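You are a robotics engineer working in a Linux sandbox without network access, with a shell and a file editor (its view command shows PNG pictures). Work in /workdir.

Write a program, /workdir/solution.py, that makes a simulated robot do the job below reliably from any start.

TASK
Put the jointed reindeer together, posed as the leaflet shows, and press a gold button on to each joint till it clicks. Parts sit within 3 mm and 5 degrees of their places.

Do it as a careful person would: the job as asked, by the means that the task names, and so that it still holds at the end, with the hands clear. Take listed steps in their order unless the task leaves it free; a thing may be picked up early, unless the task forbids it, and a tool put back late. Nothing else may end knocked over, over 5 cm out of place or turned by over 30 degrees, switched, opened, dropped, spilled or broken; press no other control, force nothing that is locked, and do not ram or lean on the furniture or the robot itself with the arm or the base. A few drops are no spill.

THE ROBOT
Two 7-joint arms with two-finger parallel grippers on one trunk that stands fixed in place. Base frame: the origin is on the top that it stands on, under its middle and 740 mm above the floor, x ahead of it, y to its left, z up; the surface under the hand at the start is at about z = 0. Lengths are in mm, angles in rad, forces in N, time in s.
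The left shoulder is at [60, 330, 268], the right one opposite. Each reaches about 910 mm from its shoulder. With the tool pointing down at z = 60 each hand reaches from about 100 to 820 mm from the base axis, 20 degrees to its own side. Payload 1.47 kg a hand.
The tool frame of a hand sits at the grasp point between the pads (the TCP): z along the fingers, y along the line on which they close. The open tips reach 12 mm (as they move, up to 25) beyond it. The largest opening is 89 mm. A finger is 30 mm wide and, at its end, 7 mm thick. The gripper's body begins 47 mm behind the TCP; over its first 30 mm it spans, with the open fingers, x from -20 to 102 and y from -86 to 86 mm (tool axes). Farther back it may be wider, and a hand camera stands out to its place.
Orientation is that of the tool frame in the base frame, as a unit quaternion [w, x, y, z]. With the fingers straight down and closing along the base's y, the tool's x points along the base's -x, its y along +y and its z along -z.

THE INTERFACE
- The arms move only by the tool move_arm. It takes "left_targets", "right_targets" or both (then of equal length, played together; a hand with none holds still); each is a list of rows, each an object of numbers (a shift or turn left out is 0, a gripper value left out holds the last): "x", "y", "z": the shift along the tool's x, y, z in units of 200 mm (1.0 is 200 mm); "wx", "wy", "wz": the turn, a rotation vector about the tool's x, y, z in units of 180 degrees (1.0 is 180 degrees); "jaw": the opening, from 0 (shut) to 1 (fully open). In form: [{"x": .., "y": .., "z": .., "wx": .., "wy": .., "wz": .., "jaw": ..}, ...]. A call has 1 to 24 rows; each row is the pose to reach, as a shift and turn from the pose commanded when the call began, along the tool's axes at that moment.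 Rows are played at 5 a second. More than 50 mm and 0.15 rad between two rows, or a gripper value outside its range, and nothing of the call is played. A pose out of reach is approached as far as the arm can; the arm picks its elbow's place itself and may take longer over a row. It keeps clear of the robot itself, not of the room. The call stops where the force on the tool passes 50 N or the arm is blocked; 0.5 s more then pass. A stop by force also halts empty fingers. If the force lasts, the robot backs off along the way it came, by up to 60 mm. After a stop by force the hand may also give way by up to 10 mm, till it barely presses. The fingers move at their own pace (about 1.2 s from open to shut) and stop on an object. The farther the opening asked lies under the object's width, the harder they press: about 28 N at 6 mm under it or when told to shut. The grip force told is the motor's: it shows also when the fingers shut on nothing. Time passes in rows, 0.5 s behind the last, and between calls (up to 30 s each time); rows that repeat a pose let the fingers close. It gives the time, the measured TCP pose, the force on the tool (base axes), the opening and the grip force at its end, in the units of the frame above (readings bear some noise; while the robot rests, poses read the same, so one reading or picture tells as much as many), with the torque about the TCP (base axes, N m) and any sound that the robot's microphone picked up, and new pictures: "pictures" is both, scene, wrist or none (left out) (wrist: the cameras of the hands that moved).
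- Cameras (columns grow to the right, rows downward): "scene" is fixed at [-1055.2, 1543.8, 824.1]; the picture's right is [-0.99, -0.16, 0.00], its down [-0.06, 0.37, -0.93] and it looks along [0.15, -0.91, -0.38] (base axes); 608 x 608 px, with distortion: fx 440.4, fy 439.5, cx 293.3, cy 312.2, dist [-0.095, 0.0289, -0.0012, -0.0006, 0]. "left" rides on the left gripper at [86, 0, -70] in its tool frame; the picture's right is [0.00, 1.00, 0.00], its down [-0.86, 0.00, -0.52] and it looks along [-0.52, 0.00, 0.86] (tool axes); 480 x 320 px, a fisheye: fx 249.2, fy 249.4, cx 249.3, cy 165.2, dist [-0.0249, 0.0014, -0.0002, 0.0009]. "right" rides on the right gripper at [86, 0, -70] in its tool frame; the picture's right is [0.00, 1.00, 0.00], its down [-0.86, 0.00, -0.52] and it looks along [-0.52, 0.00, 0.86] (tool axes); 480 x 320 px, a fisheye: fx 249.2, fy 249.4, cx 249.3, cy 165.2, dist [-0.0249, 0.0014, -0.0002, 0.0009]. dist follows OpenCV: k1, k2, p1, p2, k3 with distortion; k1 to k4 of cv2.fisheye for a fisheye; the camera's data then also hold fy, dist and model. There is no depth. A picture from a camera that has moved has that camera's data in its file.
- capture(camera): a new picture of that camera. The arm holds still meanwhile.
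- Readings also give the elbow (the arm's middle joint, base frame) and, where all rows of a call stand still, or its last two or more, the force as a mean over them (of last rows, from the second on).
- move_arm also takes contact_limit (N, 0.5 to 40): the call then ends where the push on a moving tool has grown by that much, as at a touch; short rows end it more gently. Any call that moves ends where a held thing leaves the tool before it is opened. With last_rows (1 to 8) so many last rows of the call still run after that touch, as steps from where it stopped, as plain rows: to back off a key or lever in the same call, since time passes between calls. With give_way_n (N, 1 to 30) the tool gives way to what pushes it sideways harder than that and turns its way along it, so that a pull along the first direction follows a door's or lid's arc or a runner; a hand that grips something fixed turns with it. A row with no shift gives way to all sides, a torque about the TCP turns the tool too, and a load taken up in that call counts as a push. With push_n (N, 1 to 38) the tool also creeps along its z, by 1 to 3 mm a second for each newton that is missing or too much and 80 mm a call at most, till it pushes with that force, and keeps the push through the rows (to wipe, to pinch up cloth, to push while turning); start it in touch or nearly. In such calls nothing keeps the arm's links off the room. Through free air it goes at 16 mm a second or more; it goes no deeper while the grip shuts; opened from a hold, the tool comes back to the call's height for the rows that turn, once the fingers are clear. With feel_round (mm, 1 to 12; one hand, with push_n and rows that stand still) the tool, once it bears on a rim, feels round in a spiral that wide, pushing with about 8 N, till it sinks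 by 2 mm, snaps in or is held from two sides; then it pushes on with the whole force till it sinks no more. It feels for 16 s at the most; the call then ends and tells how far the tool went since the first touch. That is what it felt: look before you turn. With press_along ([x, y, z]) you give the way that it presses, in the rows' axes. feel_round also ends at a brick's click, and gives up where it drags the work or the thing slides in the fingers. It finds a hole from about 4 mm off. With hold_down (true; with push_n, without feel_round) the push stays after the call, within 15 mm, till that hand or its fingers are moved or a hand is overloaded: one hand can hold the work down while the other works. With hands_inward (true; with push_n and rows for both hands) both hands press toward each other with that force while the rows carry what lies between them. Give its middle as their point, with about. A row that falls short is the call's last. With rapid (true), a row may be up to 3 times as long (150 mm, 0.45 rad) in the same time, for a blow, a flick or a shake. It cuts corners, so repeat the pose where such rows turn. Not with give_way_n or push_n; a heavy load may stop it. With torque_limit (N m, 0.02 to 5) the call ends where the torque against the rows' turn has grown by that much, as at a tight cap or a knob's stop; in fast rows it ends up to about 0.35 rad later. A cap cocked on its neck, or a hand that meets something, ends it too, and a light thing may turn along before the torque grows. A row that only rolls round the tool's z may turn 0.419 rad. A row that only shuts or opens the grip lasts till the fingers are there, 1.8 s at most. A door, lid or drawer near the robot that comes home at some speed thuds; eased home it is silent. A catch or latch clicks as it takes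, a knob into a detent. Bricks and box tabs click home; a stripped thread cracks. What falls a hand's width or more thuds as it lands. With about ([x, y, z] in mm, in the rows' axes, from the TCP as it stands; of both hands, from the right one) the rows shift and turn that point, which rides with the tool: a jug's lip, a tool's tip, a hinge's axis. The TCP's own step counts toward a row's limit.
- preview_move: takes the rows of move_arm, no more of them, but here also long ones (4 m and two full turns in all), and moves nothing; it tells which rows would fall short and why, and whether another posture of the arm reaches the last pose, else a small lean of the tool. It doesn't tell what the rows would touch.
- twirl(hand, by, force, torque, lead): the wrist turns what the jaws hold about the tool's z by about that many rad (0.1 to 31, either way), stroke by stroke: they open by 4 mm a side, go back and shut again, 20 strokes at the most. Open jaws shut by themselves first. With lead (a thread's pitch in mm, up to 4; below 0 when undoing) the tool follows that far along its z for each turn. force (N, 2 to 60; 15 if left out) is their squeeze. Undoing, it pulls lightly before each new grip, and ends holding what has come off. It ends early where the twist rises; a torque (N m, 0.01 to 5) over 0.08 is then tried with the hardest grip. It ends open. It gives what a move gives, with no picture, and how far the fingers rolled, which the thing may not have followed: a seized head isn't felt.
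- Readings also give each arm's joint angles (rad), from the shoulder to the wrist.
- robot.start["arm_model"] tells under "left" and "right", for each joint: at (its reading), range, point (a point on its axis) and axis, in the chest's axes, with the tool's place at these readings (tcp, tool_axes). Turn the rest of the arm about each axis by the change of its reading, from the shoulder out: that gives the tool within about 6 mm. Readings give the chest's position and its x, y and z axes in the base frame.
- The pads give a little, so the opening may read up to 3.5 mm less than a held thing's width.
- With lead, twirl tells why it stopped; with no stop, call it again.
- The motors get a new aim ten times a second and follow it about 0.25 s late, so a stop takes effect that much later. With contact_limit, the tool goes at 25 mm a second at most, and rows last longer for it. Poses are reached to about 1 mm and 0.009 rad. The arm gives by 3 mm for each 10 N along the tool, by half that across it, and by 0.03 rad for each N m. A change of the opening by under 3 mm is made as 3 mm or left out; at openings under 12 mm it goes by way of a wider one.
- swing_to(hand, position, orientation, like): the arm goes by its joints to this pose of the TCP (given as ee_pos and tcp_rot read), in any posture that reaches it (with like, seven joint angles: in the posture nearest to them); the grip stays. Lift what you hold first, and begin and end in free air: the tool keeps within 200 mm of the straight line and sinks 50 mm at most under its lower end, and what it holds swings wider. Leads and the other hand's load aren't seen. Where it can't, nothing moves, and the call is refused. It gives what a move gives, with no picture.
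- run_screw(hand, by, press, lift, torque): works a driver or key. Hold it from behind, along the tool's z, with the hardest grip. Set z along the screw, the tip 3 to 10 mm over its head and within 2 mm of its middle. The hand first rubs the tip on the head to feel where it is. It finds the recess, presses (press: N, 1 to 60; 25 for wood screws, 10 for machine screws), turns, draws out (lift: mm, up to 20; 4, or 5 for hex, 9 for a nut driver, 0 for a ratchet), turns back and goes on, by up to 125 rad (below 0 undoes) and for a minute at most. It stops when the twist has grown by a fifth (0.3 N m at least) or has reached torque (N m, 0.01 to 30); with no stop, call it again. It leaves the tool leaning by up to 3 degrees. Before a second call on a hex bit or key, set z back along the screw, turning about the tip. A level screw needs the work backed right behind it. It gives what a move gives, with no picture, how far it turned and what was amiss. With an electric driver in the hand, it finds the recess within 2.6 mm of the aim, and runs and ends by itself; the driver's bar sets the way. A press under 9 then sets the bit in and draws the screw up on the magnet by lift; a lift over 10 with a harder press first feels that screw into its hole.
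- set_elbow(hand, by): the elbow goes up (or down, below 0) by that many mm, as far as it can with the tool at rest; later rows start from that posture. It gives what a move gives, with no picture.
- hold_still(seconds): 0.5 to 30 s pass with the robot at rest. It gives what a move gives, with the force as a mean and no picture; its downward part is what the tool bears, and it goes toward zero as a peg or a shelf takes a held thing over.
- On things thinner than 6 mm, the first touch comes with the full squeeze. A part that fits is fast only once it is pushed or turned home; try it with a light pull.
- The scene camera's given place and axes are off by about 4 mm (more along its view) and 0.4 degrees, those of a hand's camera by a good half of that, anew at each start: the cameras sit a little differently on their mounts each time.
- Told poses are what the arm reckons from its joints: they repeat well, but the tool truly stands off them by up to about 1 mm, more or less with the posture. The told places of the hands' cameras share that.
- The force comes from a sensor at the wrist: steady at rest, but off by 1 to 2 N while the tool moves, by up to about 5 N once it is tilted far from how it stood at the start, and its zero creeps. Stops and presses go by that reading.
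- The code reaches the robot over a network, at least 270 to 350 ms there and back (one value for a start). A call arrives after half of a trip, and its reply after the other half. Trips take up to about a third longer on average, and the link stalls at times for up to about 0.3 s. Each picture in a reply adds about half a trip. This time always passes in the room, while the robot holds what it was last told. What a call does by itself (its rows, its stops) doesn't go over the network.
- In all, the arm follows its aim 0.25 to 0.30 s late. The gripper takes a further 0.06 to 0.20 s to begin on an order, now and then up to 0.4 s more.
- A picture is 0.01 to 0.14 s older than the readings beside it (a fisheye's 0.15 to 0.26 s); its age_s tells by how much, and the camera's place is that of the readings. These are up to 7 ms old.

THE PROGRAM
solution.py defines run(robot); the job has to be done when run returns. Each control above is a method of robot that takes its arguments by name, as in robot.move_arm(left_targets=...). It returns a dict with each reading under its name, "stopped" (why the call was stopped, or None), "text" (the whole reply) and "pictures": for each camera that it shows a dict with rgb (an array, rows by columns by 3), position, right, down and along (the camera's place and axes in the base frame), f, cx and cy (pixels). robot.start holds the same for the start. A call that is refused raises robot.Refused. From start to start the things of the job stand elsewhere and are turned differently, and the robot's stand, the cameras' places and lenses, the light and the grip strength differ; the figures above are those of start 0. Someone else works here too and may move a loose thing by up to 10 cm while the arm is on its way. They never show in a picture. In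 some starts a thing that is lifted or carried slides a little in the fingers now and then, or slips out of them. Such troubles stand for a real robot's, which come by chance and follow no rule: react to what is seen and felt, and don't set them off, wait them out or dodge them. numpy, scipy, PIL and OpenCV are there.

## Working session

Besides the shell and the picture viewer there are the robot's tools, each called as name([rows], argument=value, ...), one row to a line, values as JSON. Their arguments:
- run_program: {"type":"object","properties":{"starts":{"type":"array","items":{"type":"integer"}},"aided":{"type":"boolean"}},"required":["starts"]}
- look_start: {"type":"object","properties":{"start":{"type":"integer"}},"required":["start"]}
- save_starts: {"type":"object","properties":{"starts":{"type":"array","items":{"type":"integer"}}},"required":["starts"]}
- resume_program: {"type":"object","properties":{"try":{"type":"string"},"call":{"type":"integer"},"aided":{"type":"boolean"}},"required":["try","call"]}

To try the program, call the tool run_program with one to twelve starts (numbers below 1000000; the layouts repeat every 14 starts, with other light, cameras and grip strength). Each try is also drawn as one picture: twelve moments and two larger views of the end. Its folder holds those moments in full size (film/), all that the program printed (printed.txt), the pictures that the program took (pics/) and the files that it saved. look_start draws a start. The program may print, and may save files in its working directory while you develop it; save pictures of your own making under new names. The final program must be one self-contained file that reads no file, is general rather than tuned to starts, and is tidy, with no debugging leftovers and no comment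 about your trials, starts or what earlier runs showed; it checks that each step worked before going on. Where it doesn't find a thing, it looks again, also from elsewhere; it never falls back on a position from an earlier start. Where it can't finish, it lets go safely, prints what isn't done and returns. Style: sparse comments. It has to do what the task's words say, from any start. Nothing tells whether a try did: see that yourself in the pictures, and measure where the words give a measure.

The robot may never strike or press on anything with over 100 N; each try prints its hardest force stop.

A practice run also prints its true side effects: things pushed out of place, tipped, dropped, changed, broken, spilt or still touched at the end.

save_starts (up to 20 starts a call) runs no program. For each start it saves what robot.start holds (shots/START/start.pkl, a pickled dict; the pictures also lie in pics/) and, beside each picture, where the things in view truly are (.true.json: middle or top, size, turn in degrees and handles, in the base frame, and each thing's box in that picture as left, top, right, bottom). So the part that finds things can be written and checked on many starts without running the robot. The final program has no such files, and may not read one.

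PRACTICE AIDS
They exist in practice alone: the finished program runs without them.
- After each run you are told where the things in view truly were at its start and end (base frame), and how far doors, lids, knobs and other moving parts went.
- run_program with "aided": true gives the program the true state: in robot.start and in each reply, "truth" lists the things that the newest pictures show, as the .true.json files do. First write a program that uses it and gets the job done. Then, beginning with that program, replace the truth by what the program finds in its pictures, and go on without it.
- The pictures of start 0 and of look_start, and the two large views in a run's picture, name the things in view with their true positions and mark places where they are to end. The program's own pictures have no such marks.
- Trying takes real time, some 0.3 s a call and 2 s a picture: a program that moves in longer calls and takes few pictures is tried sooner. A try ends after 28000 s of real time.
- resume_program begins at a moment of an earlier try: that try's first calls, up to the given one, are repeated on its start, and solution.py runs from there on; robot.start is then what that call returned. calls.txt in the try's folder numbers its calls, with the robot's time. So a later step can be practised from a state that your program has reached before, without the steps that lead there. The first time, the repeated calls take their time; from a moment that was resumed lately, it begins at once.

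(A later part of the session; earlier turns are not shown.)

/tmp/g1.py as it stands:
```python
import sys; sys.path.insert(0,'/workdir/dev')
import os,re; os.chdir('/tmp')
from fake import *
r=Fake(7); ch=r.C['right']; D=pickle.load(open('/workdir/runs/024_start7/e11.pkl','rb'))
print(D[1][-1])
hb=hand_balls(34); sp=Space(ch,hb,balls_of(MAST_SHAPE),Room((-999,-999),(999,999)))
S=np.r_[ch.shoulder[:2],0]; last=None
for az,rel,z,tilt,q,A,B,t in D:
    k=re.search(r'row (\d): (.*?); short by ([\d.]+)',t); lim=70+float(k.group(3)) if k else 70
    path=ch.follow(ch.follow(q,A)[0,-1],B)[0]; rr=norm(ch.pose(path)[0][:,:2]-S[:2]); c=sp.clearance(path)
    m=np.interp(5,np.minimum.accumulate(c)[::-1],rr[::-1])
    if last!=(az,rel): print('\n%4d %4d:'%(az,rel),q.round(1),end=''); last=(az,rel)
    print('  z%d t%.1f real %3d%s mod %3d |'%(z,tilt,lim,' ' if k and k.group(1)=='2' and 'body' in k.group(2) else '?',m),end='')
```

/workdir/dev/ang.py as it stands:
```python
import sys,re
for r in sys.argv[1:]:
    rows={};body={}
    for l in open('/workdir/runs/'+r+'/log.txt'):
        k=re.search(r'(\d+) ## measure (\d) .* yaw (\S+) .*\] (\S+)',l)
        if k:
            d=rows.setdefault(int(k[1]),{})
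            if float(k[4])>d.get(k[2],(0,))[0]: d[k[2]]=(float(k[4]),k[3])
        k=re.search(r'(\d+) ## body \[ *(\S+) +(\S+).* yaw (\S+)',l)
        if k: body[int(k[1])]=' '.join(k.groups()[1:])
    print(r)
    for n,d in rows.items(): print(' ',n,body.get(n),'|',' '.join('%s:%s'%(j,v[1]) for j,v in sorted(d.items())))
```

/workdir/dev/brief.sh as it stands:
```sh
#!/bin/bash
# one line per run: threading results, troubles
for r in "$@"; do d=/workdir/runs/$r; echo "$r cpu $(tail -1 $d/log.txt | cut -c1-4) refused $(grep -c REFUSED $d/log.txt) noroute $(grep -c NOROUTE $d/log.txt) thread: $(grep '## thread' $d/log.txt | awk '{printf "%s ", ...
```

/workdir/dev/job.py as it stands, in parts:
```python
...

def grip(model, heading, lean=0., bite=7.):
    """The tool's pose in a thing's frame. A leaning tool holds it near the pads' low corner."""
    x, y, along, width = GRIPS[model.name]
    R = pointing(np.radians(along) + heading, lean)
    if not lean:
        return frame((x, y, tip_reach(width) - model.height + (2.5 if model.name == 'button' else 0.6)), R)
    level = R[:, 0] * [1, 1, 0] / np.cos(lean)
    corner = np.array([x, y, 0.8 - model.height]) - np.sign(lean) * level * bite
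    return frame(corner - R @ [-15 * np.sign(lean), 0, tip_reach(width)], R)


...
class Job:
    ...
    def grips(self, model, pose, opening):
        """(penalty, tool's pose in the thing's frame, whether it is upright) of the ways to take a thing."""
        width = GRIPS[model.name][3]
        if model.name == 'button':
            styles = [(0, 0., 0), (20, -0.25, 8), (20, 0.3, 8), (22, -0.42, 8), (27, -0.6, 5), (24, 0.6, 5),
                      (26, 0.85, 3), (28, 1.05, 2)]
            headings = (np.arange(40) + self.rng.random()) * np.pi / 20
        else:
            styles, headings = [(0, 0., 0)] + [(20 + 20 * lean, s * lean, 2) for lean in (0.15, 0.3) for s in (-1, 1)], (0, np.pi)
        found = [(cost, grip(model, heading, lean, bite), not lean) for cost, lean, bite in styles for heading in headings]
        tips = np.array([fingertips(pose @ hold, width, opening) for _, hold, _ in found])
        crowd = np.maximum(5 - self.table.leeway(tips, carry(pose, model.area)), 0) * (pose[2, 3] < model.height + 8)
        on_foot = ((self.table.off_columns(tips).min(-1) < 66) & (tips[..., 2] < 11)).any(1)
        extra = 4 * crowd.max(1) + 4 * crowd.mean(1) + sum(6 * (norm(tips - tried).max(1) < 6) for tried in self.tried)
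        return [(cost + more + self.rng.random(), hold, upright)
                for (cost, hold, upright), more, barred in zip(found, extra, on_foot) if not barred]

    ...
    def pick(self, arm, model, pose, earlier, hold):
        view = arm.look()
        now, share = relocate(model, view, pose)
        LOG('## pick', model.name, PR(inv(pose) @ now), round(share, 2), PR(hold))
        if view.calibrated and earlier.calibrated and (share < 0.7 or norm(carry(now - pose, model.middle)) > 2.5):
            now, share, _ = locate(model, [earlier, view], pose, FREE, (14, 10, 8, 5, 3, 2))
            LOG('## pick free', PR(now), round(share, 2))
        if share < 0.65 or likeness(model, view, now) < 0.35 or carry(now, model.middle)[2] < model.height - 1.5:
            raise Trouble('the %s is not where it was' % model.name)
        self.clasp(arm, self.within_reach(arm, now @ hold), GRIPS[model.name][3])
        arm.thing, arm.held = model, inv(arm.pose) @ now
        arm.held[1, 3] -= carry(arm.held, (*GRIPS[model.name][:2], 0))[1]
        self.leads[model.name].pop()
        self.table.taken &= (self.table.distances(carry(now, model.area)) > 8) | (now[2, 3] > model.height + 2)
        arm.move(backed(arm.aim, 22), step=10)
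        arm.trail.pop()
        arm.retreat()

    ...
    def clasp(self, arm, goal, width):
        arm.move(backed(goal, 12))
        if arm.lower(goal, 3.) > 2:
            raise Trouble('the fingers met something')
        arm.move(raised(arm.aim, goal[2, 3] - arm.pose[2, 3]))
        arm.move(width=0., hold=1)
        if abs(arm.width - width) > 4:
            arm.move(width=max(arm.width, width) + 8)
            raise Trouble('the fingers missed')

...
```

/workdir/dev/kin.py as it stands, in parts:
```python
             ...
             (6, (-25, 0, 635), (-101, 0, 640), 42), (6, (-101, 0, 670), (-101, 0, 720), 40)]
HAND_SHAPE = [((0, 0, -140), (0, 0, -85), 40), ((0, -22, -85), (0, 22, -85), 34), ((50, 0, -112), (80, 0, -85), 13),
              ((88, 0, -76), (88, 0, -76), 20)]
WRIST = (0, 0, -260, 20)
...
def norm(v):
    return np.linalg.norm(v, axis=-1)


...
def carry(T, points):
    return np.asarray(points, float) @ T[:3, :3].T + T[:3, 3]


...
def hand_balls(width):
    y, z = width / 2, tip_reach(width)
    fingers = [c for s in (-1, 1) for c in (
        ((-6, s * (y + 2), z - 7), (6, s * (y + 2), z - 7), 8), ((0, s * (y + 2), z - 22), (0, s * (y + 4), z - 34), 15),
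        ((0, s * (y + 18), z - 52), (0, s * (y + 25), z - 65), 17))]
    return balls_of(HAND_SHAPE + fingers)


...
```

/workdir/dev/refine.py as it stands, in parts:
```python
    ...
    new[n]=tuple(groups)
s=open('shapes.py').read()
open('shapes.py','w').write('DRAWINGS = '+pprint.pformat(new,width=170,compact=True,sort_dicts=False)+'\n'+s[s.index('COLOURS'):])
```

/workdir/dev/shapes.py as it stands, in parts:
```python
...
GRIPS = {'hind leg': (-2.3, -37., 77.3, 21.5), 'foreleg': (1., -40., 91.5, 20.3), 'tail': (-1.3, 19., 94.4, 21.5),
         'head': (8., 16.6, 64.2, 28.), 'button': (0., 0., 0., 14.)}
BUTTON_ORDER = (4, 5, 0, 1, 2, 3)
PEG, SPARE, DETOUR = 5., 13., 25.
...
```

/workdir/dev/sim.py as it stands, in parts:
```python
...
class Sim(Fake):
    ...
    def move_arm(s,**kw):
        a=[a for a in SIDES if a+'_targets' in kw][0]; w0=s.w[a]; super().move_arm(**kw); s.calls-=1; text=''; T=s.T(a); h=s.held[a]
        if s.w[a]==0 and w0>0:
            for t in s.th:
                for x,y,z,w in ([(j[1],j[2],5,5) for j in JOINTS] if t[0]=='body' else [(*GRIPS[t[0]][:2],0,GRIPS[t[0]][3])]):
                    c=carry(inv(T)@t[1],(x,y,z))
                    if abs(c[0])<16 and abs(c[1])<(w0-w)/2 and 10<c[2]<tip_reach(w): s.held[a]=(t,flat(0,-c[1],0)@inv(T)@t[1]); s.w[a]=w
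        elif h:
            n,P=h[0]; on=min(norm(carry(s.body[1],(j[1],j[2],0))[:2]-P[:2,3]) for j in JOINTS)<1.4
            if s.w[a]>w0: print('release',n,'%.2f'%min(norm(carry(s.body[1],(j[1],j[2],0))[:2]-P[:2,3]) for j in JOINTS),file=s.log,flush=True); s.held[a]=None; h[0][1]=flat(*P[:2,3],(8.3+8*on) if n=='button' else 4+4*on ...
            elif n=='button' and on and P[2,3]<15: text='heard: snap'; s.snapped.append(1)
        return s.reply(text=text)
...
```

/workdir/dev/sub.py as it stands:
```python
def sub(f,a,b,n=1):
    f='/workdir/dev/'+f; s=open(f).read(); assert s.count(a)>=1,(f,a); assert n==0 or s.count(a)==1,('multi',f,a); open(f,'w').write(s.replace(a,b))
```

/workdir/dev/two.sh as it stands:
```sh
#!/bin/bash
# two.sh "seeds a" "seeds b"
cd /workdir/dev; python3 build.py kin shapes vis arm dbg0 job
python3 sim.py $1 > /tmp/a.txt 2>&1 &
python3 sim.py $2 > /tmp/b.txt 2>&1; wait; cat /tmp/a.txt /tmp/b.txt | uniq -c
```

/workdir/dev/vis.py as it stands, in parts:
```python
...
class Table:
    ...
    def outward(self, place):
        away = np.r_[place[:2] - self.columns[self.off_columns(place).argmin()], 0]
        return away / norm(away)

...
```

```bash
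sed -i 's/023_start10/024_start7/; s/Fake(10)/Fake(7)/' /tmp/g1.py; sed -i "s/print('\\\\n%4d %4d:'%(az,rel),end='')/print('\\\\n%4d %4d:'%(az,rel),q.round(1),end='')/" /tmp/g1.py; python3 /tmp/g1.py
```

```text
right hand would fall short: row 2 (row 2: the arm would meet the robot's body; short by 60.0 mm and 0.0 rad; no clear posture reaches the last pose from here)

 -40    0: [ 0.3 -0.3 -0.9  2.8  2.7 -0.6 -2.6]  z58 t0.0 real 130  mod 121 |  z37 t0.0 real 130  mod 123 |  z22 t0.0 real 130  mod 127 |  z37 t0.1 real 120  mod 108 |  z37 t0.2 real 108  mod  97 |
 -40   45: [ 0.2 -0.2 -0.7  2.8  2.8 -0.6  2.8]  z58 t0.0 real 118  mod 128 |  z37 t0.0 real 125  mod 128 |  z22 t0.0 real 127  mod 128 |  z37 t0.1 real 120  mod 118 |  z37 t0.2 real 112  mod 112 |
 -40   90: [ 0.4 -0.3 -0.9  2.8  2.7 -0.6  2.2]  z58 t0.0 real 141  mod 137 |  z37 t0.0 real 149  mod 137 |  z22 t0.0 real 149  mod 138 |  z37 t0.1 real 146  mod 133 |  z37 t0.2 real 131  mod 128 |
 -40  135: [ 0.5 -0.4 -0.9  2.8  2.6 -0.6  1.5]  z58 t0.0 real 121  mod 144 |  z37 t0.0 real 127  mod 144 |  z22 t0.0 real 137  mod 146 |  z37 t0.1 real 121  mod 131 |  z37 t0.2 real 108  mod 123 |
 -40  225: [ 0.5 -0.4 -0.9  2.8  2.6 -0.6 -0.1]  z58 t0.0 real 124  mod 128 |  z37 t0.0 real 130  mod 128 |  z22 t0.0 real 133  mod 128 |  z37 t0.1 real 124  mod 116 |  z37 t0.2 real 112  mod 112 |
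 -40  270: [ 0.5 -0.4 -0.9  2.8  2.6 -0.6 -0.9]  z58 t0.0 real 141  mod 137 |  z37 t0.0 real 149  mod 137 |  z22 t0.0 real 149  mod 137 |  z37 t0.1 real 141  mod 130 |  z37 t0.2 real 131  mod 126 |
 -40  315: [ 0.5 -0.4 -1.   2.8  2.6 -0.6 -1.6]  z58 t0.0 real 120  mod 125 |  z37 t0.0 real 120  mod 125 |  z22 t0.0 real 121  mod 125 |  z37 t0.1 real 111  mod 116 |  z37 t0.2 real 108  mod 105 |
  20    0: [ 1.4 -0.3 -0.8  2.8  2.7 -0.6 -2.6]  z58 t0.0 real 127  mod 121 |  z37 t0.0 real 127  mod 123 |  z22 t0.0 real 127  mod 125 |  z37 t0.1 real 117  mod 111 |  z37 t0.2 real 106  mod 100 |
  20   45: [ 1.2 -0.2 -0.7  2.8  2.9 -0.6  2.7]  z58 t0.0 real 120  mod 129 |  z37 t0.0 real 123  mod 129 |  z22 t0.0 real 125  mod 129 |  z37 t0.1 real 117  mod 119 |  z37 t0.2 real 112  mod 110 |
  20   90: [ 1.5 -0.3 -0.9  2.8  2.7 -0.6  2.2]  z58 t0.0 real 140  mod 140 |  z37 t0.0 real 152  mod 140 |  z22 t0.0 real 152  mod 148 |  z37 t0.1 real 147  mod 194 |  z37 t0.2 real 134  mod 129 |
  20  135: [ 1.5 -0.3 -0.9  2.8  2.7 -0.6  1.4]  z58 t0.0 real 123  mod 133 |  z37 t0.0 real 133  mod 133 |  z22 t0.0 real 134  mod 136 |  z37 t0.1 real 127  mod 125 |  z37 t0.2 real 114  mod 113 |
  20  225: [ 1.5 -0.3 -0.9  2.8  2.7 -0.6 -0.2]  z58 t0.0 real 123  mod 142 |  z37 t0.0 real 131  mod 141 |  z22 t0.0 real 134  mod 144 |  z37 t0.1 real 125  mod 136 |  z37 t0.2 real 112  mod 122 |
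  20  270: [ 1.4 -0.3 -0.9  2.8  2.7 -0.6 -1. ]  z58 t0.0 real 140  mod 140 |  z37 t0.0 real 152  mod 140 |  z22 t0.0 real 152  mod 142 |  z37 t0.1 real 147  mod 137 |  z37 t0.2 real 134  mod 129 |
  20  315: [ 1.4 -0.3 -0.9  2.8  2.7 -0.6 -1.8]  z58 t0.0 real 120  mod 130 |  z37 t0.0 real 125  mod 130 |  z22 t0.0 real 128  mod 133 |  z37 t0.1 real 120  mod 125 |  z37 t0.2 real 114  mod 110 |
  60    0: [ 2.  -0.3 -0.8  2.8  2.8 -0.6 -2.6]  z58 t0.0 real 121  mod 121 |  z37 t0.0 real 121  mod 123 |  z22 t0.0 real 121  mod 125 |  z37 t0.1 real 111  mod  98 |  z37 t0.2 real  99  mod  93 |
  60   45: [ 2.  -0.3 -0.8  2.8  2.8 -0.6  2.8]  z58 t0.0 real 117  mod 120 |  z37 t0.0 real 117  mod 122 |  z22 t0.0 real 117  mod 124 |  z37 t0.1 real 105  mod 110 |  z37 t0.2 real  73? mod 100 |
  60   90: [ 2.2 -0.3 -0.9  2.8  2.7 -0.6  2.2]  z58 t0.0 real 133  mod 133 |  z37 t0.0 real 144  mod 133 |  z22 t0.0 real 144  mod 135 |  z37 t0.1 real 137  mod 132 |  z37 t0.2 real 125  mod 130 |
  60  135: [ 2.3 -0.4 -1.   2.8  2.5 -0.7  1.6]  z58 t0.0 real 117  mod 127 |  z37 t0.0 real 125  mod 128 |  z22 t0.0 real 128  mod 128 |  z37 t0.1 real 118  mod 118 |  z37 t0.2 real 109  mod 109 |
  60  225: [ 2.3 -0.4 -1.   2.8  2.6 -0.7  0. ]  z58 t0.0 real 120  mod 141 |  z37 t0.0 real 121  mod 141 |  z22 t0.0 real 137  mod 141 |  z37 t0.1 real 115  mod 131 |  z37 t0.2 real 102  mod 121 |
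  60  270: [ 2.3 -0.4 -1.   2.8  2.6 -0.6 -0.8]  z58 t0.0 real 133  mod 133 |  z37 t0.0 real 144  mod 133 |  z22 t0.0 real 144  mod 133 |  z37 t0.1 real 137  mod 127 |  z37 t0.2 real 125  mod 122 |
  60  315: [ 2.1 -0.3 -0.9  2.8  2.7 -0.6 -1.8]  z58 t0.0 real 115  mod 124 |  z37 t0.0 real 123  mod 124 |  z22 t0.0 real 123  mod 125 |  z37 t0.1 real 117  mod 118 |  z37 t0.2 real 109  mod 106 |
 100    0: [ 2.8 -0.3 -0.9  2.8  2.7 -0.6 -2.6]  z58 t0.0 real 124  mod 122 |  z37 t0.0 real 124  mod 124 |  z22 t0.0 real  75? mod 124 |  z37 t0.1 real  82? mod 200 |  z37 t0.2 real  90? mod 201 |
 100   45: [ 2.5 -0.2 -0.6  2.8  2.9 -0.6  2.7]  z58 t0.0 real 117  mod 121 |  z37 t0.0 real 124  mod 121 |  z22 t0.0 real  76? mod 122 |  z37 t0.1 real  82? mod 162 |  z37 t0.2 real  91? mod 161 |
 100   90: [ 2.7 -0.3 -0.8  2.8  2.8 -0.6  2. ]  z58 t0.0 real 136  mod 126 |  z37 t0.0 real 140  mod 126 |  z22 t0.0 real  74? mod 127 |  z37 t0.1 real  82? mod 161 |  z37 t0.2 real  90? mod 161 |
 100  135: [ 2.9 -0.3 -0.9  2.8  2.7 -0.6  1.4]  z58 t0.0 real 121  mod 146 |  z37 t0.0 real 121  mod 146 |  z22 t0.0 real  74? mod 154 |  z37 t0.1 real  82? mod 186 |  z37 t0.2 real  91? mod 191 |
 100  225: [ 2.7 -0.3 -0.8  2.8  2.8 -0.6 -0.3]  z58 t0.0 real 120  mod 132 |  z37 t0.0 real 125  mod 132 |  z22 t0.0 real  74? mod 132 |  z37 t0.1 real  82? mod 161 |  z37 t0.2 real  89? mod 161 |
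 100  270: [ 2.8 -0.3 -0.8  2.8  2.8 -0.6 -1.1]  z58 t0.0 real 136  mod 126 |  z37 t0.0 real 140  mod 126 |  z22 t0.0 real  74? mod 127 |  z37 t0.1 real  82? mod 159 |  z37 t0.2 real  89? mod 171 |
 100  315: [ 2.8 -0.3 -0.8  2.8  2.8 -0.6 -1.8]  z58 t0.0 real 117  mod 121 |  z37 t0.0 real 117  mod 123 |  z22 t0.0 real  74? mod 125 |  z37 t0.1 real  82? mod 159 |  z37 t0.2 real  89? mod 161 |
```

```bash
cd /workdir/dev; cat > /tmp/ed.py <<'EOF'
import sys; sys.path.insert(0,'/workdir/dev')
from sub import sub
sub('kin.py', """HAND_SHAPE = [((0, 0, -140), (0, 0, -85), 40), ((0, -22, -85), (0, 22, -85), 34), ((50, 0, -112), (80, 0, -85), 13),
              ((88, 0, -76), (88, 0, -76), 20)]""", """HAND_SHAPE = [((0, 0, -140), (-6, 0, -85), 40), ((0, -22, -85), (0, 22, -85), 34), ((50, 0, -112), (80, 0, -85), 13),
              ((87, 0, -76), (87, 0, -76), 17)]""")
sub('kin.py', "((0, s * (y + 18), z - 52), (0, s * (y + 25), z - 65), 17))]", "((0, s * (y + 18), z - 52), (0, s * (0.7 * y + 40), -58), 17))]")
sub('shapes.py', """BUTTON_ORDER =""", """# The same for the ends of the parts, with the direction pointing outward.
ENDS = {'hind leg': [(0., 0., 97., 26.), (-1.4, -90.5, -90., 20.5)], 'foreleg': [(0., 0., 91.5, 24.), (1.5, -90.5, -90., 20.5)],
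        'tail': [(0., 0., -85.6, 22.2), (-2., 25., 94.4, 21.4)],
        'head': [(0., 0., -115.8, 28.), (24.8, 90., 90., 25.), (52., 36.7, -14., 23.)]}
BUTTON_ORDER =""")
sub('job.py', """def grip(model, heading, lean=0., bite=7.):""", """def grip(model, heading, lean=0., bite=0., end=None):""")
sub('job.py', """x, y, along, width = GRIPS[model.name]""", """x, y, along, width = end or GRIPS[model.name]""")
sub('job.py', """            headings = (np.arange(40) + self.rng.random()) * np.pi / 20
        else:
            styles, headings = [(0, 0., 0)] + [(20 + 20 * lean, s * lean, 2) for lean in (0.15, 0.3) for s in (-1, 1)], (0, np.pi)
        found = [(cost, grip(model, heading, lean, bite), not lean) for cost, lean, bite in styles for heading in headings]
""", """            headings = (np.arange(40) + self.rng.random()) * np.pi / 20
            found = [(cost, grip(model, heading, lean, bite), not lean) for cost, lean, bite in styles for heading in headings]
        else:
            found = [(0, grip(model, heading), True) for heading in (0, np.pi)]
            found += [(cost + 3 * k, grip(model, heading, lean * np.cos(heading), bite, end), False)
                      for cost, lean, bite in ((8, 0.01, 7), (20, -0.3, 2), (26, -0.6, 1))
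                      for k, end in enumerate(ENDS[model.name]) for heading in (0, np.pi)]
""")
sub('job.py', "sum(6 * (norm(tips - tried)", "sum(14 * (norm(tips - tried)")
sub('job.py', "arm.held[1, 3] -= carry(arm.held, (*GRIPS[model.name][:2], 0))[1]", "arm.held[1, 3] = inv(hold)[1, 3]")
sub('job.py', "if abs(arm.width - width) > 4:", "if abs(arm.width / width - 1) > 0.32:")
EOF
python3 /tmp/ed.py; python3 /tmp/g1.py | cut -c1-11,48-200 | sed -n 10,24p; bash two.sh "7 9 11" "8 12 13"; grep -h "## pick" /tmp/fake/{7,8}/log.txt | cut -c1-150 | grep -v button
```

```text
  20    0:   z58 t0.0 real 127  mod 127 |  z37 t0.0 real 127  mod 127 |  z22 t0.0 real 127  mod 128 |  z37 t0.1 real 117  mod 118 |  z37 t0.2 real 106  mod 106 |
  20   45:   z58 t0.0 real 120  mod 129 |  z37 t0.0 real 123  mod 129 |  z22 t0.0 real 125  mod 129 |  z37 t0.1 real 117  mod 119 |  z37 t0.2 real 112  mod 110 |
  20   90:   z58 t0.0 real 140  mod 150 |  z37 t0.0 real 152  mod 150 |  z22 t0.0 real 152  mod 164 |  z37 t0.1 real 147  mod 143 |  z37 t0.2 real 134  mod 135 |
  20  135:   z58 t0.0 real 123  mod 131 |  z37 t0.0 real 133  mod 131 |  z22 t0.0 real 134  mod 133 |  z37 t0.1 real 127  mod 124 |  z37 t0.2 real 114  mod 113 |
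  20  225:   z58 t0.0 real 123  mod 138 |  z37 t0.0 real 131  mod 137 |  z22 t0.0 real 134  mod 137 |  z37 t0.1 real 125  mod 132 |  z37 t0.2 real 112  mod 118 |
  20  270:   z58 t0.0 real 140  mod 150 |  z37 t0.0 real 152  mod 150 |  z22 t0.0 real 152  mod 156 |  z37 t0.1 real 147  mod 147 |  z37 t0.2 real 134  mod 134 |
  20  315:   z58 t0.0 real 120  mod 130 |  z37 t0.0 real 125  mod 130 |  z22 t0.0 real 128  mod 133 |  z37 t0.1 real 120  mod 125 |  z37 t0.2 real 114  mod 110 |
  60    0:   z58 t0.0 real 121  mod 121 |  z37 t0.0 real 121  mod 123 |  z22 t0.0 real 121  mod 125 |  z37 t0.1 real 111  mod 104 |  z37 t0.2 real  99  mod  99 |
  60   45:   z58 t0.0 real 117  mod 120 |  z37 t0.0 real 117  mod 122 |  z22 t0.0 real 117  mod 124 |  z37 t0.1 real 105  mod 110 |  z37 t0.2 real  73? mod 100 |
  60   90:   z58 t0.0 real 133  mod 143 |  z37 t0.0 real 144  mod 143 |  z22 t0.0 real 144  mod 153 |  z37 t0.1 real 137  mod 143 |  z37 t0.2 real 125  mod 130 |
  60  135:   z58 t0.0 real 117  mod 125 |  z37 t0.0 real 125  mod 125 |  z22 t0.0 real 128  mod 126 |  z37 t0.1 real 118  mod 118 |  z37 t0.2 real 109  mod 110 |
  60  225:   z58 t0.0 real 120  mod 137 |  z37 t0.0 real 121  mod 137 |  z22 t0.0 real 137  mod 137 |  z37 t0.1 real 115  mod 128 |  z37 t0.2 real 102  mod 117 |
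  60  270:   z58 t0.0 real 133  mod 143 |  z37 t0.0 real 144  mod 143 |  z22 t0.0 real 144  mod 143 |  z37 t0.1 real 137  mod 135 |  z37 t0.2 real 125  mod 127 |
  60  315:   z58 t0.0 real 115  mod 125 |  z37 t0.0 real 123  mod 125 |  z22 t0.0 real 123  mod 125 |  z37 t0.1 real 117  mod 121 |  z37 t0.2 real 109  mod 107 |
 100    0:   z58 t0.0 real 124  mod 122 |  z37 t0.0 real 124  mod 124 |  z22 t0.0 real  75? mod 124 |  z37 t0.1 real  82? mod 200 |  z37 t0.2 real  90? mod 201 |
      1 --- seed 7
      8 Trying again: the fingers missed
      1 Not done: foreleg, foreleg, tail, head, button on the hind leg, button on the hind leg, button on the foreleg, button on the foreleg, button on the tail, button on the head
      1     calls 266 snaps 0 cpu 63
      1 --- seed 9
      1 The reindeer is finished.
      1     calls 454 snaps 12 cpu 75
      1 --- seed 11
      1 The reindeer is finished.
      1     calls 451 snaps 12 cpu 82
      1 --- seed 8
      8 Trying again: the fingers missed
      1 Not done: head, button on the hind leg, button on the hind leg, button on the foreleg, button on the foreleg, button on the tail, button on the head
      1     calls 337 snaps 0 cpu 60
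      1 --- seed 12
      8 Trying again: the fingers missed
      1 Not done: head, button on the hind leg, button on the hind leg, button on the foreleg, button on the foreleg, button on the tail, button on the head
      1     calls 398 snaps 0 cpu 70
      1 --- seed 13
      1 The reindeer is finished.
      1     calls 451 snaps 12 cpu 90
  32   61 ## pick hind leg [0.02 0.03 0.  ] yaw -0.0 tilt [ 0. -0.] 1.0 [ -2.3  -37.    21.57] yaw 77.3 tilt [0. 0.]
  36   94 ## pick hind leg [0.08 0.01 0.  ] yaw -0.1 tilt [ 0. -0.] 1.0 [ -2.3  -37.    21.57] yaw 77.3 tilt [0. 0.]
  39  126 ## pick foreleg [ 0.01 -0.07  0.  ] yaw 0.0 tilt [-0. -0.] 0.99 [-0.2   7.75 21.87] yaw 91.5 tilt [0.6 0. ]
  43  144 ## pick foreleg [ 0.05 -0.04  0.  ] yaw -0.1 tilt [-0.  0.] 0.99 [-0.2   7.75 21.87] yaw -88.5 tilt [-0.6  0. ]
  46  163 ## pick foreleg [-0.   -0.04 -0.  ] yaw -0.0 tilt [0. 0.] 1.0 [ 0.13 -4.96 25.04] yaw -88.5 tilt [16.9  0. ]
  49  181 ## pick foreleg [ 0.05 -0.07  0.  ] yaw 0.0 tilt [ 0. -0.] 0.99 [ 0.13 -4.96 25.04] yaw 91.5 tilt [-16.9   0. ]
  52  199 ## pick foreleg [ 0.03 -0.04  0.  ] yaw -0.0 tilt [-0.  0.] 1.0 [-0.2   7.75 21.87] yaw -88.5 tilt [-0.6  0. ]
  55  218 ## pick foreleg [ 0.03 -0.07  0.  ] yaw 0.0 tilt [-0. -0.] 0.99 [-0.2   7.75 21.87] yaw 91.5 tilt [0.6 0. ]
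  58  237 ## pick foreleg [-0.   -0.01 -0.  ] yaw -0.0 tilt [0. 0.] 1.0 [-0.07  2.69 25.84] yaw -88.5 tilt [32.4  0. ]
  62  254 ## pick foreleg [ 0.03 -0.04  0.  ] yaw -0.1 tilt [-0.  0.] 1.0 [-0.2   7.75 21.87] yaw -88.5 tilt [-0.6  0. ]
  27   58 ## pick hind leg [-0.16  0.01  0.  ] yaw 0.2 tilt [ 0. -0.] 1.0 [ -2.3  -37.    21.57] yaw 77.3 tilt [0. 0.]
  28   82 ## pick hind leg [0.04 0.02 0.  ] yaw -0.1 tilt [ 0. -0.] 1.0 [ -2.3  -37.    21.57] yaw 77.3 tilt [0. 0.]
  30  107 ## pick foreleg [ 0.05 -0.    0.  ] yaw -0.1 tilt [ 0. -0.] 0.99 [  1.   -40.    21.59] yaw 91.5 tilt [0. 0.]
  33  136 ## pick foreleg [0.05 0.   0.  ] yaw -0.1 tilt [ 0. -0.] 0.99 [  1.   -40.    21.59] yaw 91.5 tilt [0. 0.]
  36  165 ## pick tail [ 0.06 -0.09 -0.  ] yaw 0.1 tilt [-0. -0.] 1.0 [-1.3  19.   21.57] yaw -85.6 tilt [0. 0.]
  39  196 ## pick head [-0.29  0.04  0.  ] yaw -0.2 tilt [-0.  0.] 1.0 [24.8  97.75 21.84] yaw 90.0 tilt [0.6 0. ]
  42  215 ## pick head [-0.12 -0.04 -0.  ] yaw -0.0 tilt [-0. -0.] 1.0 [24.8  97.75 21.84] yaw -90.0 tilt [-0.6  0. ]
  45  233 ## pick head [-0.03 -0.07  0.  ] yaw 0.1 tilt [-0. -0.] 0.99 [24.8  97.75 21.84] yaw 90.0 tilt [0.6 0. ]
  49  252 ## pick head [-0.07  0.    0.  ] yaw 0.1 tilt [-0. -0.] 1.0 [24.8  85.03 25.01] yaw 90.0 tilt [-16.9   0. ]
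  52  269 ## pick head [-0.02  0.03 -0.  ] yaw 0.0 tilt [-0. -0.] 1.0 [24.8  85.03 25.01] yaw -90.0 tilt [16.9  0. ]
  55  288 ## pick head [-0.01 -0.06  0.  ] yaw 0.1 tilt [-0.  0.] 1.0 [24.8  97.75 21.84] yaw 90.0 tilt [0.6 0. ]
  57  310 ## pick head [ 0.03 -0.04 -0.  ] yaw 0.0 tilt [0. 0.] 1.0 [24.8  92.67 25.81] yaw -90.0 tilt [32.4  0. ]
  60  327 ## pick head [-0.06 -0.16  0.  ] yaw 0.0 tilt [ 0. -0.] 0.98 [24.8  92.67 25.81] yaw 90.0 tilt [-32.4   0. ]
```

```bash
cd /workdir/dev; python3 - <<'EOF'
from sub import sub
sub('sim.py', "[(*GRIPS[t[0]][:2],0,GRIPS[t[0]][3])])", "[(*e[:2],0,e[3]) for e in [GRIPS[t[0]]]+ENDS.get(t[0],[])])")
EOF
```

```text
(no output)
```

run_program(starts=[7,8,12], aided=true)

```text
start 7: the program ran to its end; ended at 886 s after 516 calls; force stops 0; side effects: none; picture: runs/025_start7/film.png
truly, at the start (base frame, mm): reindeer body middle [186.0, -363.0, 7.0], turned -91.0 degrees; reindeer hind leg middle [169.0, -49.0, 14.0], turned -103.0 degrees; reindeer hind leg middle [144.0, -160.0, 14.0], turned -103.0 degrees; reindeer foreleg middle [156.0, -105.0, 14.0], turned -103.0 degrees; reindeer foreleg middle [130.0, -216.0, 14.0], turned -103.0 degrees; reindeer tail middle [174.0, -605.0, 14.0], turned -98.0 degrees; reindeer head middle [177.0, -702.0, 14.0], turned -98.0 degrees; snap button middle [176.0, -509.0, 5.0], turned -101.0 degrees; snap button middle [-13.0, -244.0, 5.0], turned -65.0 degrees; snap button middle [31.0, -474.0, 5.0], turned -77.0 degrees; snap button middle [23.0, -200.0, 5.0], turned -69.0 degrees; snap button middle [-7.0, -562.0, 5.0], turned -68.0 degrees; snap button middle [6.0, -111.0, 5.0], turned -86.0 degrees; ribbed rest middle [179.0, -662.0, 6.0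], turned -8.0 degrees; leaflet middle [514.0, -256.0, 131.0], turned -89.0 degrees; ribbed rest middle [150.0, -132.0, 6.0], turned -13.0 degrees
truly, at the end (base frame, mm): reindeer body middle [278.0, -386.0, 7.0], turned -92.0 degrees; reindeer hind leg middle [227.0, -312.0, 6.0], turned -115.0 degrees; reindeer hind leg middle [219.0, -362.0, 6.0], turned -92.0 degrees; reindeer foreleg middle [217.0, -409.0, 6.0], turned -92.0 degrees; reindeer foreleg middle [222.0, -461.0, 6.0], turned -69.0 degrees; reindeer tail middle [310.0, -308.0, 6.0], turned -43.0 degrees; reindeer head middle [329.0, -481.0, 6.0], turned -101.0 degrees; snap button middle [298.0, -322.0, 13.0], turned 19.0 degrees; snap button middle [259.0, -445.0, 13.0], turned 115.0 degrees; snap button middle [295.0, -448.0, 13.0], turned 133.0 degrees; snap button middle [259.0, -364.0, 13.0], turned -159.0 degrees; snap button middle [263.0, -329.0, 13.0], turned 141.0 degrees; snap button middle [258.0, -410.0, 13.0], turned 95.0 degrees; gift tag bundle middle [237.0, 375.0, 11.0], turned -86.0 degrees; leaflet middle [514.0, -256.0, 131.0], turned -89.0 degrees; red mailer right lid wing middle [253.0, 494.0, 1.0], turned to 0.0 degrees (shut 90.0, open 0.0)
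truly, parts that move: red mailer right lid wing turns from 90 (shut) to 0 (open) degrees: 0 at the start, 0 to 0 on the way, 0 at the end; red mailer right back ear turns from 90 (shut) to 0 (open) degrees: 0 at the start, 0 to 0 on the way, 0 at the end; red mailer right inner wall turns from 90 (shut) to 0 (open) degrees: 0 at the start, 0 to 0 on the way, 0 at the end; red mailer right wall top turns from 90 (shut) to 0 (open) degrees: 0 at the start, 0 to 0 on the way, 0 at the end; red mailer right outer wall turns from 90 (shut) to 0 (open) degrees: -0 at the start, -0 to -0 on the way, -0 at the end
The reindeer is finished.

start 8: the program ran to its end; ended at 1149 s after 627 calls; force stops 0; side effects: none; picture: runs/025_start8/film.png
truly, at the start (base frame, mm): reindeer body middle [214.0, -5.0, 7.0], turned -62.0 degrees; reindeer hind leg middle [268.0, 360.0, 14.0], turned -83.0 degrees; reindeer hind leg middle [282.0, 247.0, 14.0], turned -83.0 degrees; reindeer foreleg middle [274.0, 303.0, 14.0], turned -83.0 degrees; reindeer foreleg middle [288.0, 190.0, 14.0], turned -83.0 degrees; reindeer tail middle [182.0, -182.0, 14.0], turned -97.0 degrees; reindeer head middle [186.0, -279.0, 14.0], turned -97.0 degrees; snap button middle [157.0, 166.0, 5.0], turned -99.0 degrees; leaflet middle [509.0, -15.0, 131.0], turned -88.0 degrees; ribbed rest middle [278.0, 275.0, 6.0], turned 7.0 degrees; ribbed rest middle [187.0, -239.0, 6.0], turned -7.0 degrees
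truly, at the end (base frame, mm): reindeer body middle [213.0, -4.0, 7.0], turned -63.0 degrees; reindeer hind leg middle [151.0, -13.0, 6.0], turned -62.0 degrees; reindeer hind leg middle [133.0, 35.0, 6.0], turned -84.0 degrees; reindeer foreleg middle [200.0, -97.0, 6.0], turned -38.0 degrees; reindeer foreleg middle [171.0, -54.0, 6.0], turned -62.0 degrees; reindeer tail middle [203.0, 79.0, 6.0], turned -13.0 degrees; reindeer head middle [304.0, -62.0, 6.0], turned -72.0 degrees; snap button middle [186.0, 6.0, 13.0], turned -4.0 degrees; snap button middle [258.0, -51.0, 13.0], turned 122.0 degrees; snap button middle [225.0, -65.0, 13.0], turned 119.0 degrees; snap button middle [200.0, 61.0, 13.0], turned 87.0 degrees; snap button middle [207.0, -35.0, 13.0], turned 10.0 degrees; snap button middle [172.0, 38.0, 13.0], turned 112.0 degrees; ribbed rest middle [278.0, 275.0, 6.0], turned 7.0 degrees; ribbed rest middle [187.0, -239.0, 6.0], turned -7.0 degrees; leaflet middle [509.0, -15.0, 131.0], turned -88.0 degrees
Trying again: the fingers missed
Trying again: the fingers missed
Trying again: the fingers missed
Trying again: the fingers missed
Trying again: the fingers missed
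Trying again: the button is not where it was
The reindeer is finished.

start 12: the program ran to its end; ended at 781 s after 431 calls; force stops 0; side effects: none; picture: runs/025_start12/film.png
truly, at the start (base frame, mm): reindeer body middle [147.0, 11.0, 7.0], turned -56.0 degrees; reindeer hind leg middle [260.0, 346.0, 14.0], turned -115.0 degrees; reindeer hind leg middle [212.0, 242.0, 14.0], turned -115.0 degrees; reindeer foreleg middle [236.0, 294.0, 14.0], turned -115.0 degrees; reindeer foreleg middle [188.0, 190.0, 14.0], turned -115.0 degrees; reindeer tail middle [236.0, -202.0, 14.0], turned -119.0 degrees; reindeer head middle [202.0, -293.0, 14.0], turned -119.0 degrees; leaflet middle [521.0, -47.0, 131.0], turned -91.0 degrees; ribbed rest middle [219.0, -257.0, 6.0], turned -29.0 degrees; ribbed rest middle [224.0, 268.0, 6.0], turned -25.0 degrees
truly, at the end (base frame, mm): reindeer body middle [218.0, 27.0, 7.0], turned -56.0 degrees; reindeer hind leg middle [157.0, 13.0, 5.0], turned -56.0 degrees; reindeer hind leg middle [134.0, 57.0, 5.0], turned -78.0 degrees; reindeer foreleg middle [215.0, -66.0, 5.0], turned -33.0 degrees; reindeer foreleg middle [182.0, -26.0, 5.0], turned -57.0 degrees; reindeer tail middle [199.0, 109.0, 6.0], turned -7.0 degrees; reindeer head middle [199.0, -295.0, 14.0], turned -114.0 degrees; snap button middle [-7.0, -158.0, 5.0], turned -72.0 degrees; snap button middle [78.0, 183.0, 5.0], turned -86.0 degrees; snap button middle [33.0, -209.0, 5.0], turned -62.0 degrees; snap button middle [34.0, 222.0, 5.0], turned -99.0 degrees; snap button middle [77.0, -210.0, 5.0], turned -90.0 degrees; snap button middle [-5.0, 199.0, 5.0], turned -92.0 degrees; ribbed rest middle [224.0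, 268.0, 6.0], turned -25.0 degrees; ribbed rest middle [219.0, -257.0, 6.0], turned -29.0 degrees; leaflet middle [521.0, -47.0, 131.0], turned -91.0 degrees
Trying again: the fingers missed
Trying again: the fingers missed
Trying again: the fingers missed
Trying again: the fingers missed
Trying again: the fingers missed
Trying again: the fingers missed
Trying again: the fingers missed
Trying again: the fingers missed
Not done: head, button on the hind leg, button on the hind leg, button on the foreleg, button on the foreleg, button on the tail, button on the head
```

```bash
cd /workdir/runs; bash ../dev/brief.sh 025_*
```

```text
025_start12 cpu   78 refused 4 noroute 0 thread: 0.8 0.4 0.7 8.6 0.4 0.4 
 257 ## TROUBLE the fingers missed
 283 ## TROUBLE the fingers missed
 307 ## TROUBLE the fingers missed
 333 ## TROUBLE the fingers missed
 352 ## TROUBLE the fingers missed
 372 ## TROUBLE the fingers missed
 396 ## TROUBLE the fingers missed
 420 ## TROUBLE the fingers missed
  403 218.91 25.58 -56.1 | 0:0.6 1:0.5 2:-0.3 3:-0.0 4:0.4
025_start7 cpu   91 refused 4 noroute 2 thread: 0.2 0.3 0.2 0.9 1.0 0.3 1.7 1.7 1.1 1.1 1.1 1.2 
  506 277.77 -387.53 -91.6 | 0:-0.8 1:-0.1 2:0.2 3:-0.1 4:0.1 5:0.1
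025_start8 cpu  114 refused 3 noroute 2 thread: 0.7 0.2 0.2 0.4 0.6 0.3 1.5 1.4 1.4 1.4 1.7 1.5 
 196 ## TROUBLE the fingers missed
 215 ## TROUBLE the fingers missed
 232 ## TROUBLE the fingers missed
 252 ## TROUBLE the fingers missed
 271 ## TROUBLE the fingers missed
 499 ## TROUBLE the button is not where it was
  621 212.26 -4.78 -62.6 | 0:1.2 1:1.2 2:1.1 3:0.8 4:0.8 5:0.7
```

```bash
cd /workdir/runs; grep -h -B9 "fingers missed" 025_start8/log.txt 025_start12/log.txt | grep -E "## pick|w [0-9.]+ " | awk '/pick/{print; next} {match($0,/ w [0-9.]+/); printf "%s;", substr($0,RSTART,RLENGTH)}' | cut -c1-220; grep -n "## pick head" 025_start8/log.txt | tail -2 | cut -c1-200; grep -B6 "not where" 025_start8/log.txt | cut -c1-220
```

```text
 w 40.8;  38  191 ## pick head [-0.26  0.39 -0.  ] yaw 0.1 tilt [0. 0.] 0.96 [24.8  97.75 21.84] yaw 90.0 tilt [0.6 0. ]
 w 40.8; w 40.8; w 40.8; w 0.0; w 36.0; w 40.8;  40  210 ## pick head [-0.13  0.19 -0.  ] yaw -0.1 tilt [-0. -0.] 0.97 [24.8  97.75 21.84] yaw -90.0 tilt [-0.6  0. ]
 w 40.8; w 40.8; w 40.8; w 0.0; w 36.0; w 88.8;  44  227 ## pick head [-0.23  0.52 -0.  ] yaw -0.0 tilt [0. 0.] 0.96 [24.8  97.75 21.84] yaw 90.0 tilt [0.6 0. ]
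 w 88.8; w 88.8; w 88.8; w 0.0; w 36.0; w 40.8;  48  247 ## pick head [-0.16  0.62 -0.  ] yaw -0.0 tilt [-0.  0.] 0.96 [24.8  97.75 21.84] yaw 90.0 tilt [0.6 0. ]
 w 40.8; w 40.8; w 40.8; w 0.0; w 36.0; w 40.8;  51  266 ## pick head [ 0.04  0.18 -0.  ] yaw 0.0 tilt [-0. -0.] 0.97 [24.8  97.75 21.84] yaw -90.0 tilt [-0.6  0. ]
 w 40.8; w 40.8; w 40.8; w 0.0; w 36.0; w 41.2;  51  252 ## pick head [-0.04 -0.05 -0.  ] yaw -0.0 tilt [0. 0.] 0.97 [24.8  97.75 21.84] yaw 90.0 tilt [0.6 0. ]
 w 41.2; w 41.2; w 41.2; w 0.0; w 36.0; w 40.8;  55  278 ## pick head [ 0.5   0.22 -0.  ] yaw -0.1 tilt [0. 0.] 0.95 [24.8  97.75 21.84] yaw 90.0 tilt [0.6 0. ]
 w 40.8; w 40.8; w 40.8; w 0.0; w 36.0; w 40.8;  61  302 ## pick head [-0.04 -0.54 -0.  ] yaw -0.0 tilt [-0. -0.] 0.93 [24.8  97.75 21.84] yaw -90.0 tilt [-0.6  0. ]
 w 40.8; w 40.8; w 40.8; w 0.0; w 36.0; w 40.8;  66  328 ## pick head [ 1.1   0.79 -0.  ] yaw 0.3 tilt [-0. -0.] 0.93 [24.8  85.03 25.01] yaw -90.0 tilt [16.9  0. ]
 w 40.8; w 40.8; w 40.8; w 0.0; w 36.0; w 40.8;  68  347 ## pick head [ 0.47  0.59 -0.  ] yaw -0.1 tilt [0. 0.] 0.95 [24.8  85.03 25.01] yaw 90.0 tilt [-16.9   0. ]
 w 40.8; w 40.8; w 40.8; w 0.0; w 36.0; w 40.8;  71  367 ## pick head [ 0.53  0.08 -0.  ] yaw -0.0 tilt [0. 0.] 0.97 [24.8  97.75 21.84] yaw 90.0 tilt [0.6 0. ]
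 w 40.8; w 40.8; w 40.8; w 0.0; w 36.0; w 88.8;  74  391 ## pick head [ 0.55  0.23 -0.  ] yaw 0.1 tilt [0. 0.] 0.96 [24.8  97.75 21.84] yaw 90.0 tilt [0.6 0. ]
 w 88.8; w 88.8; w 88.8; w 0.0; w 36.0; w 40.8;  78  415 ## pick head [ 0.31 -0.42 -0.  ] yaw 0.0 tilt [-0. -0.] 0.96 [24.8  97.75 21.84] yaw -90.0 tilt [-0.6  0. ]
 w 40.8; w 40.8; w 40.8; w 0.0; w 36.0;
585:  56  289 ## pick head [ 0.15  0.05 -0.  ] yaw -0.0 tilt [-0. -0.] 0.98 [-3.37 -6.98 21.72] yaw 64.2 tilt [-0.6  0. ]
614:  57  310 ## pick head [ 0.02 -0.39 -0.  ] yaw -0.0 tilt [-0. -0.] 1.0 [ 8.   16.6  21.37] yaw -115.8 tilt [0. 0.]
  91  496 plans [(53.0, 132), (53.2, 132), (53.2, 132), (53.3, 133)]
  91  497 right swing [ -56. -208.   63.] [ 1.9  -0.4   0.35  2.92  0.26  1.03  0.03] dq 0.06 clr 45 time: 918.4
  91  498 right move [   3.8 -208.2   49.8] err [-0.3 -0.7 -0.3] f [-0.4 -0.1  0.3] w 26.4 clr 37 time: 920.1
  91  499 look
  91  499 ## pick button [-0.19  0.2  -0.  ] yaw 0.0 tilt [0. 0.] 0.06 [-1.81  4.1  21.41] yaw 113.8 tilt [-23.4   0. ]
  91  499 ## pick free [   8.67 -220.92   12.93] yaw -0.0 tilt [2.5 0.6] 0.51
  91  499 ## TROUBLE the button is not where it was
```

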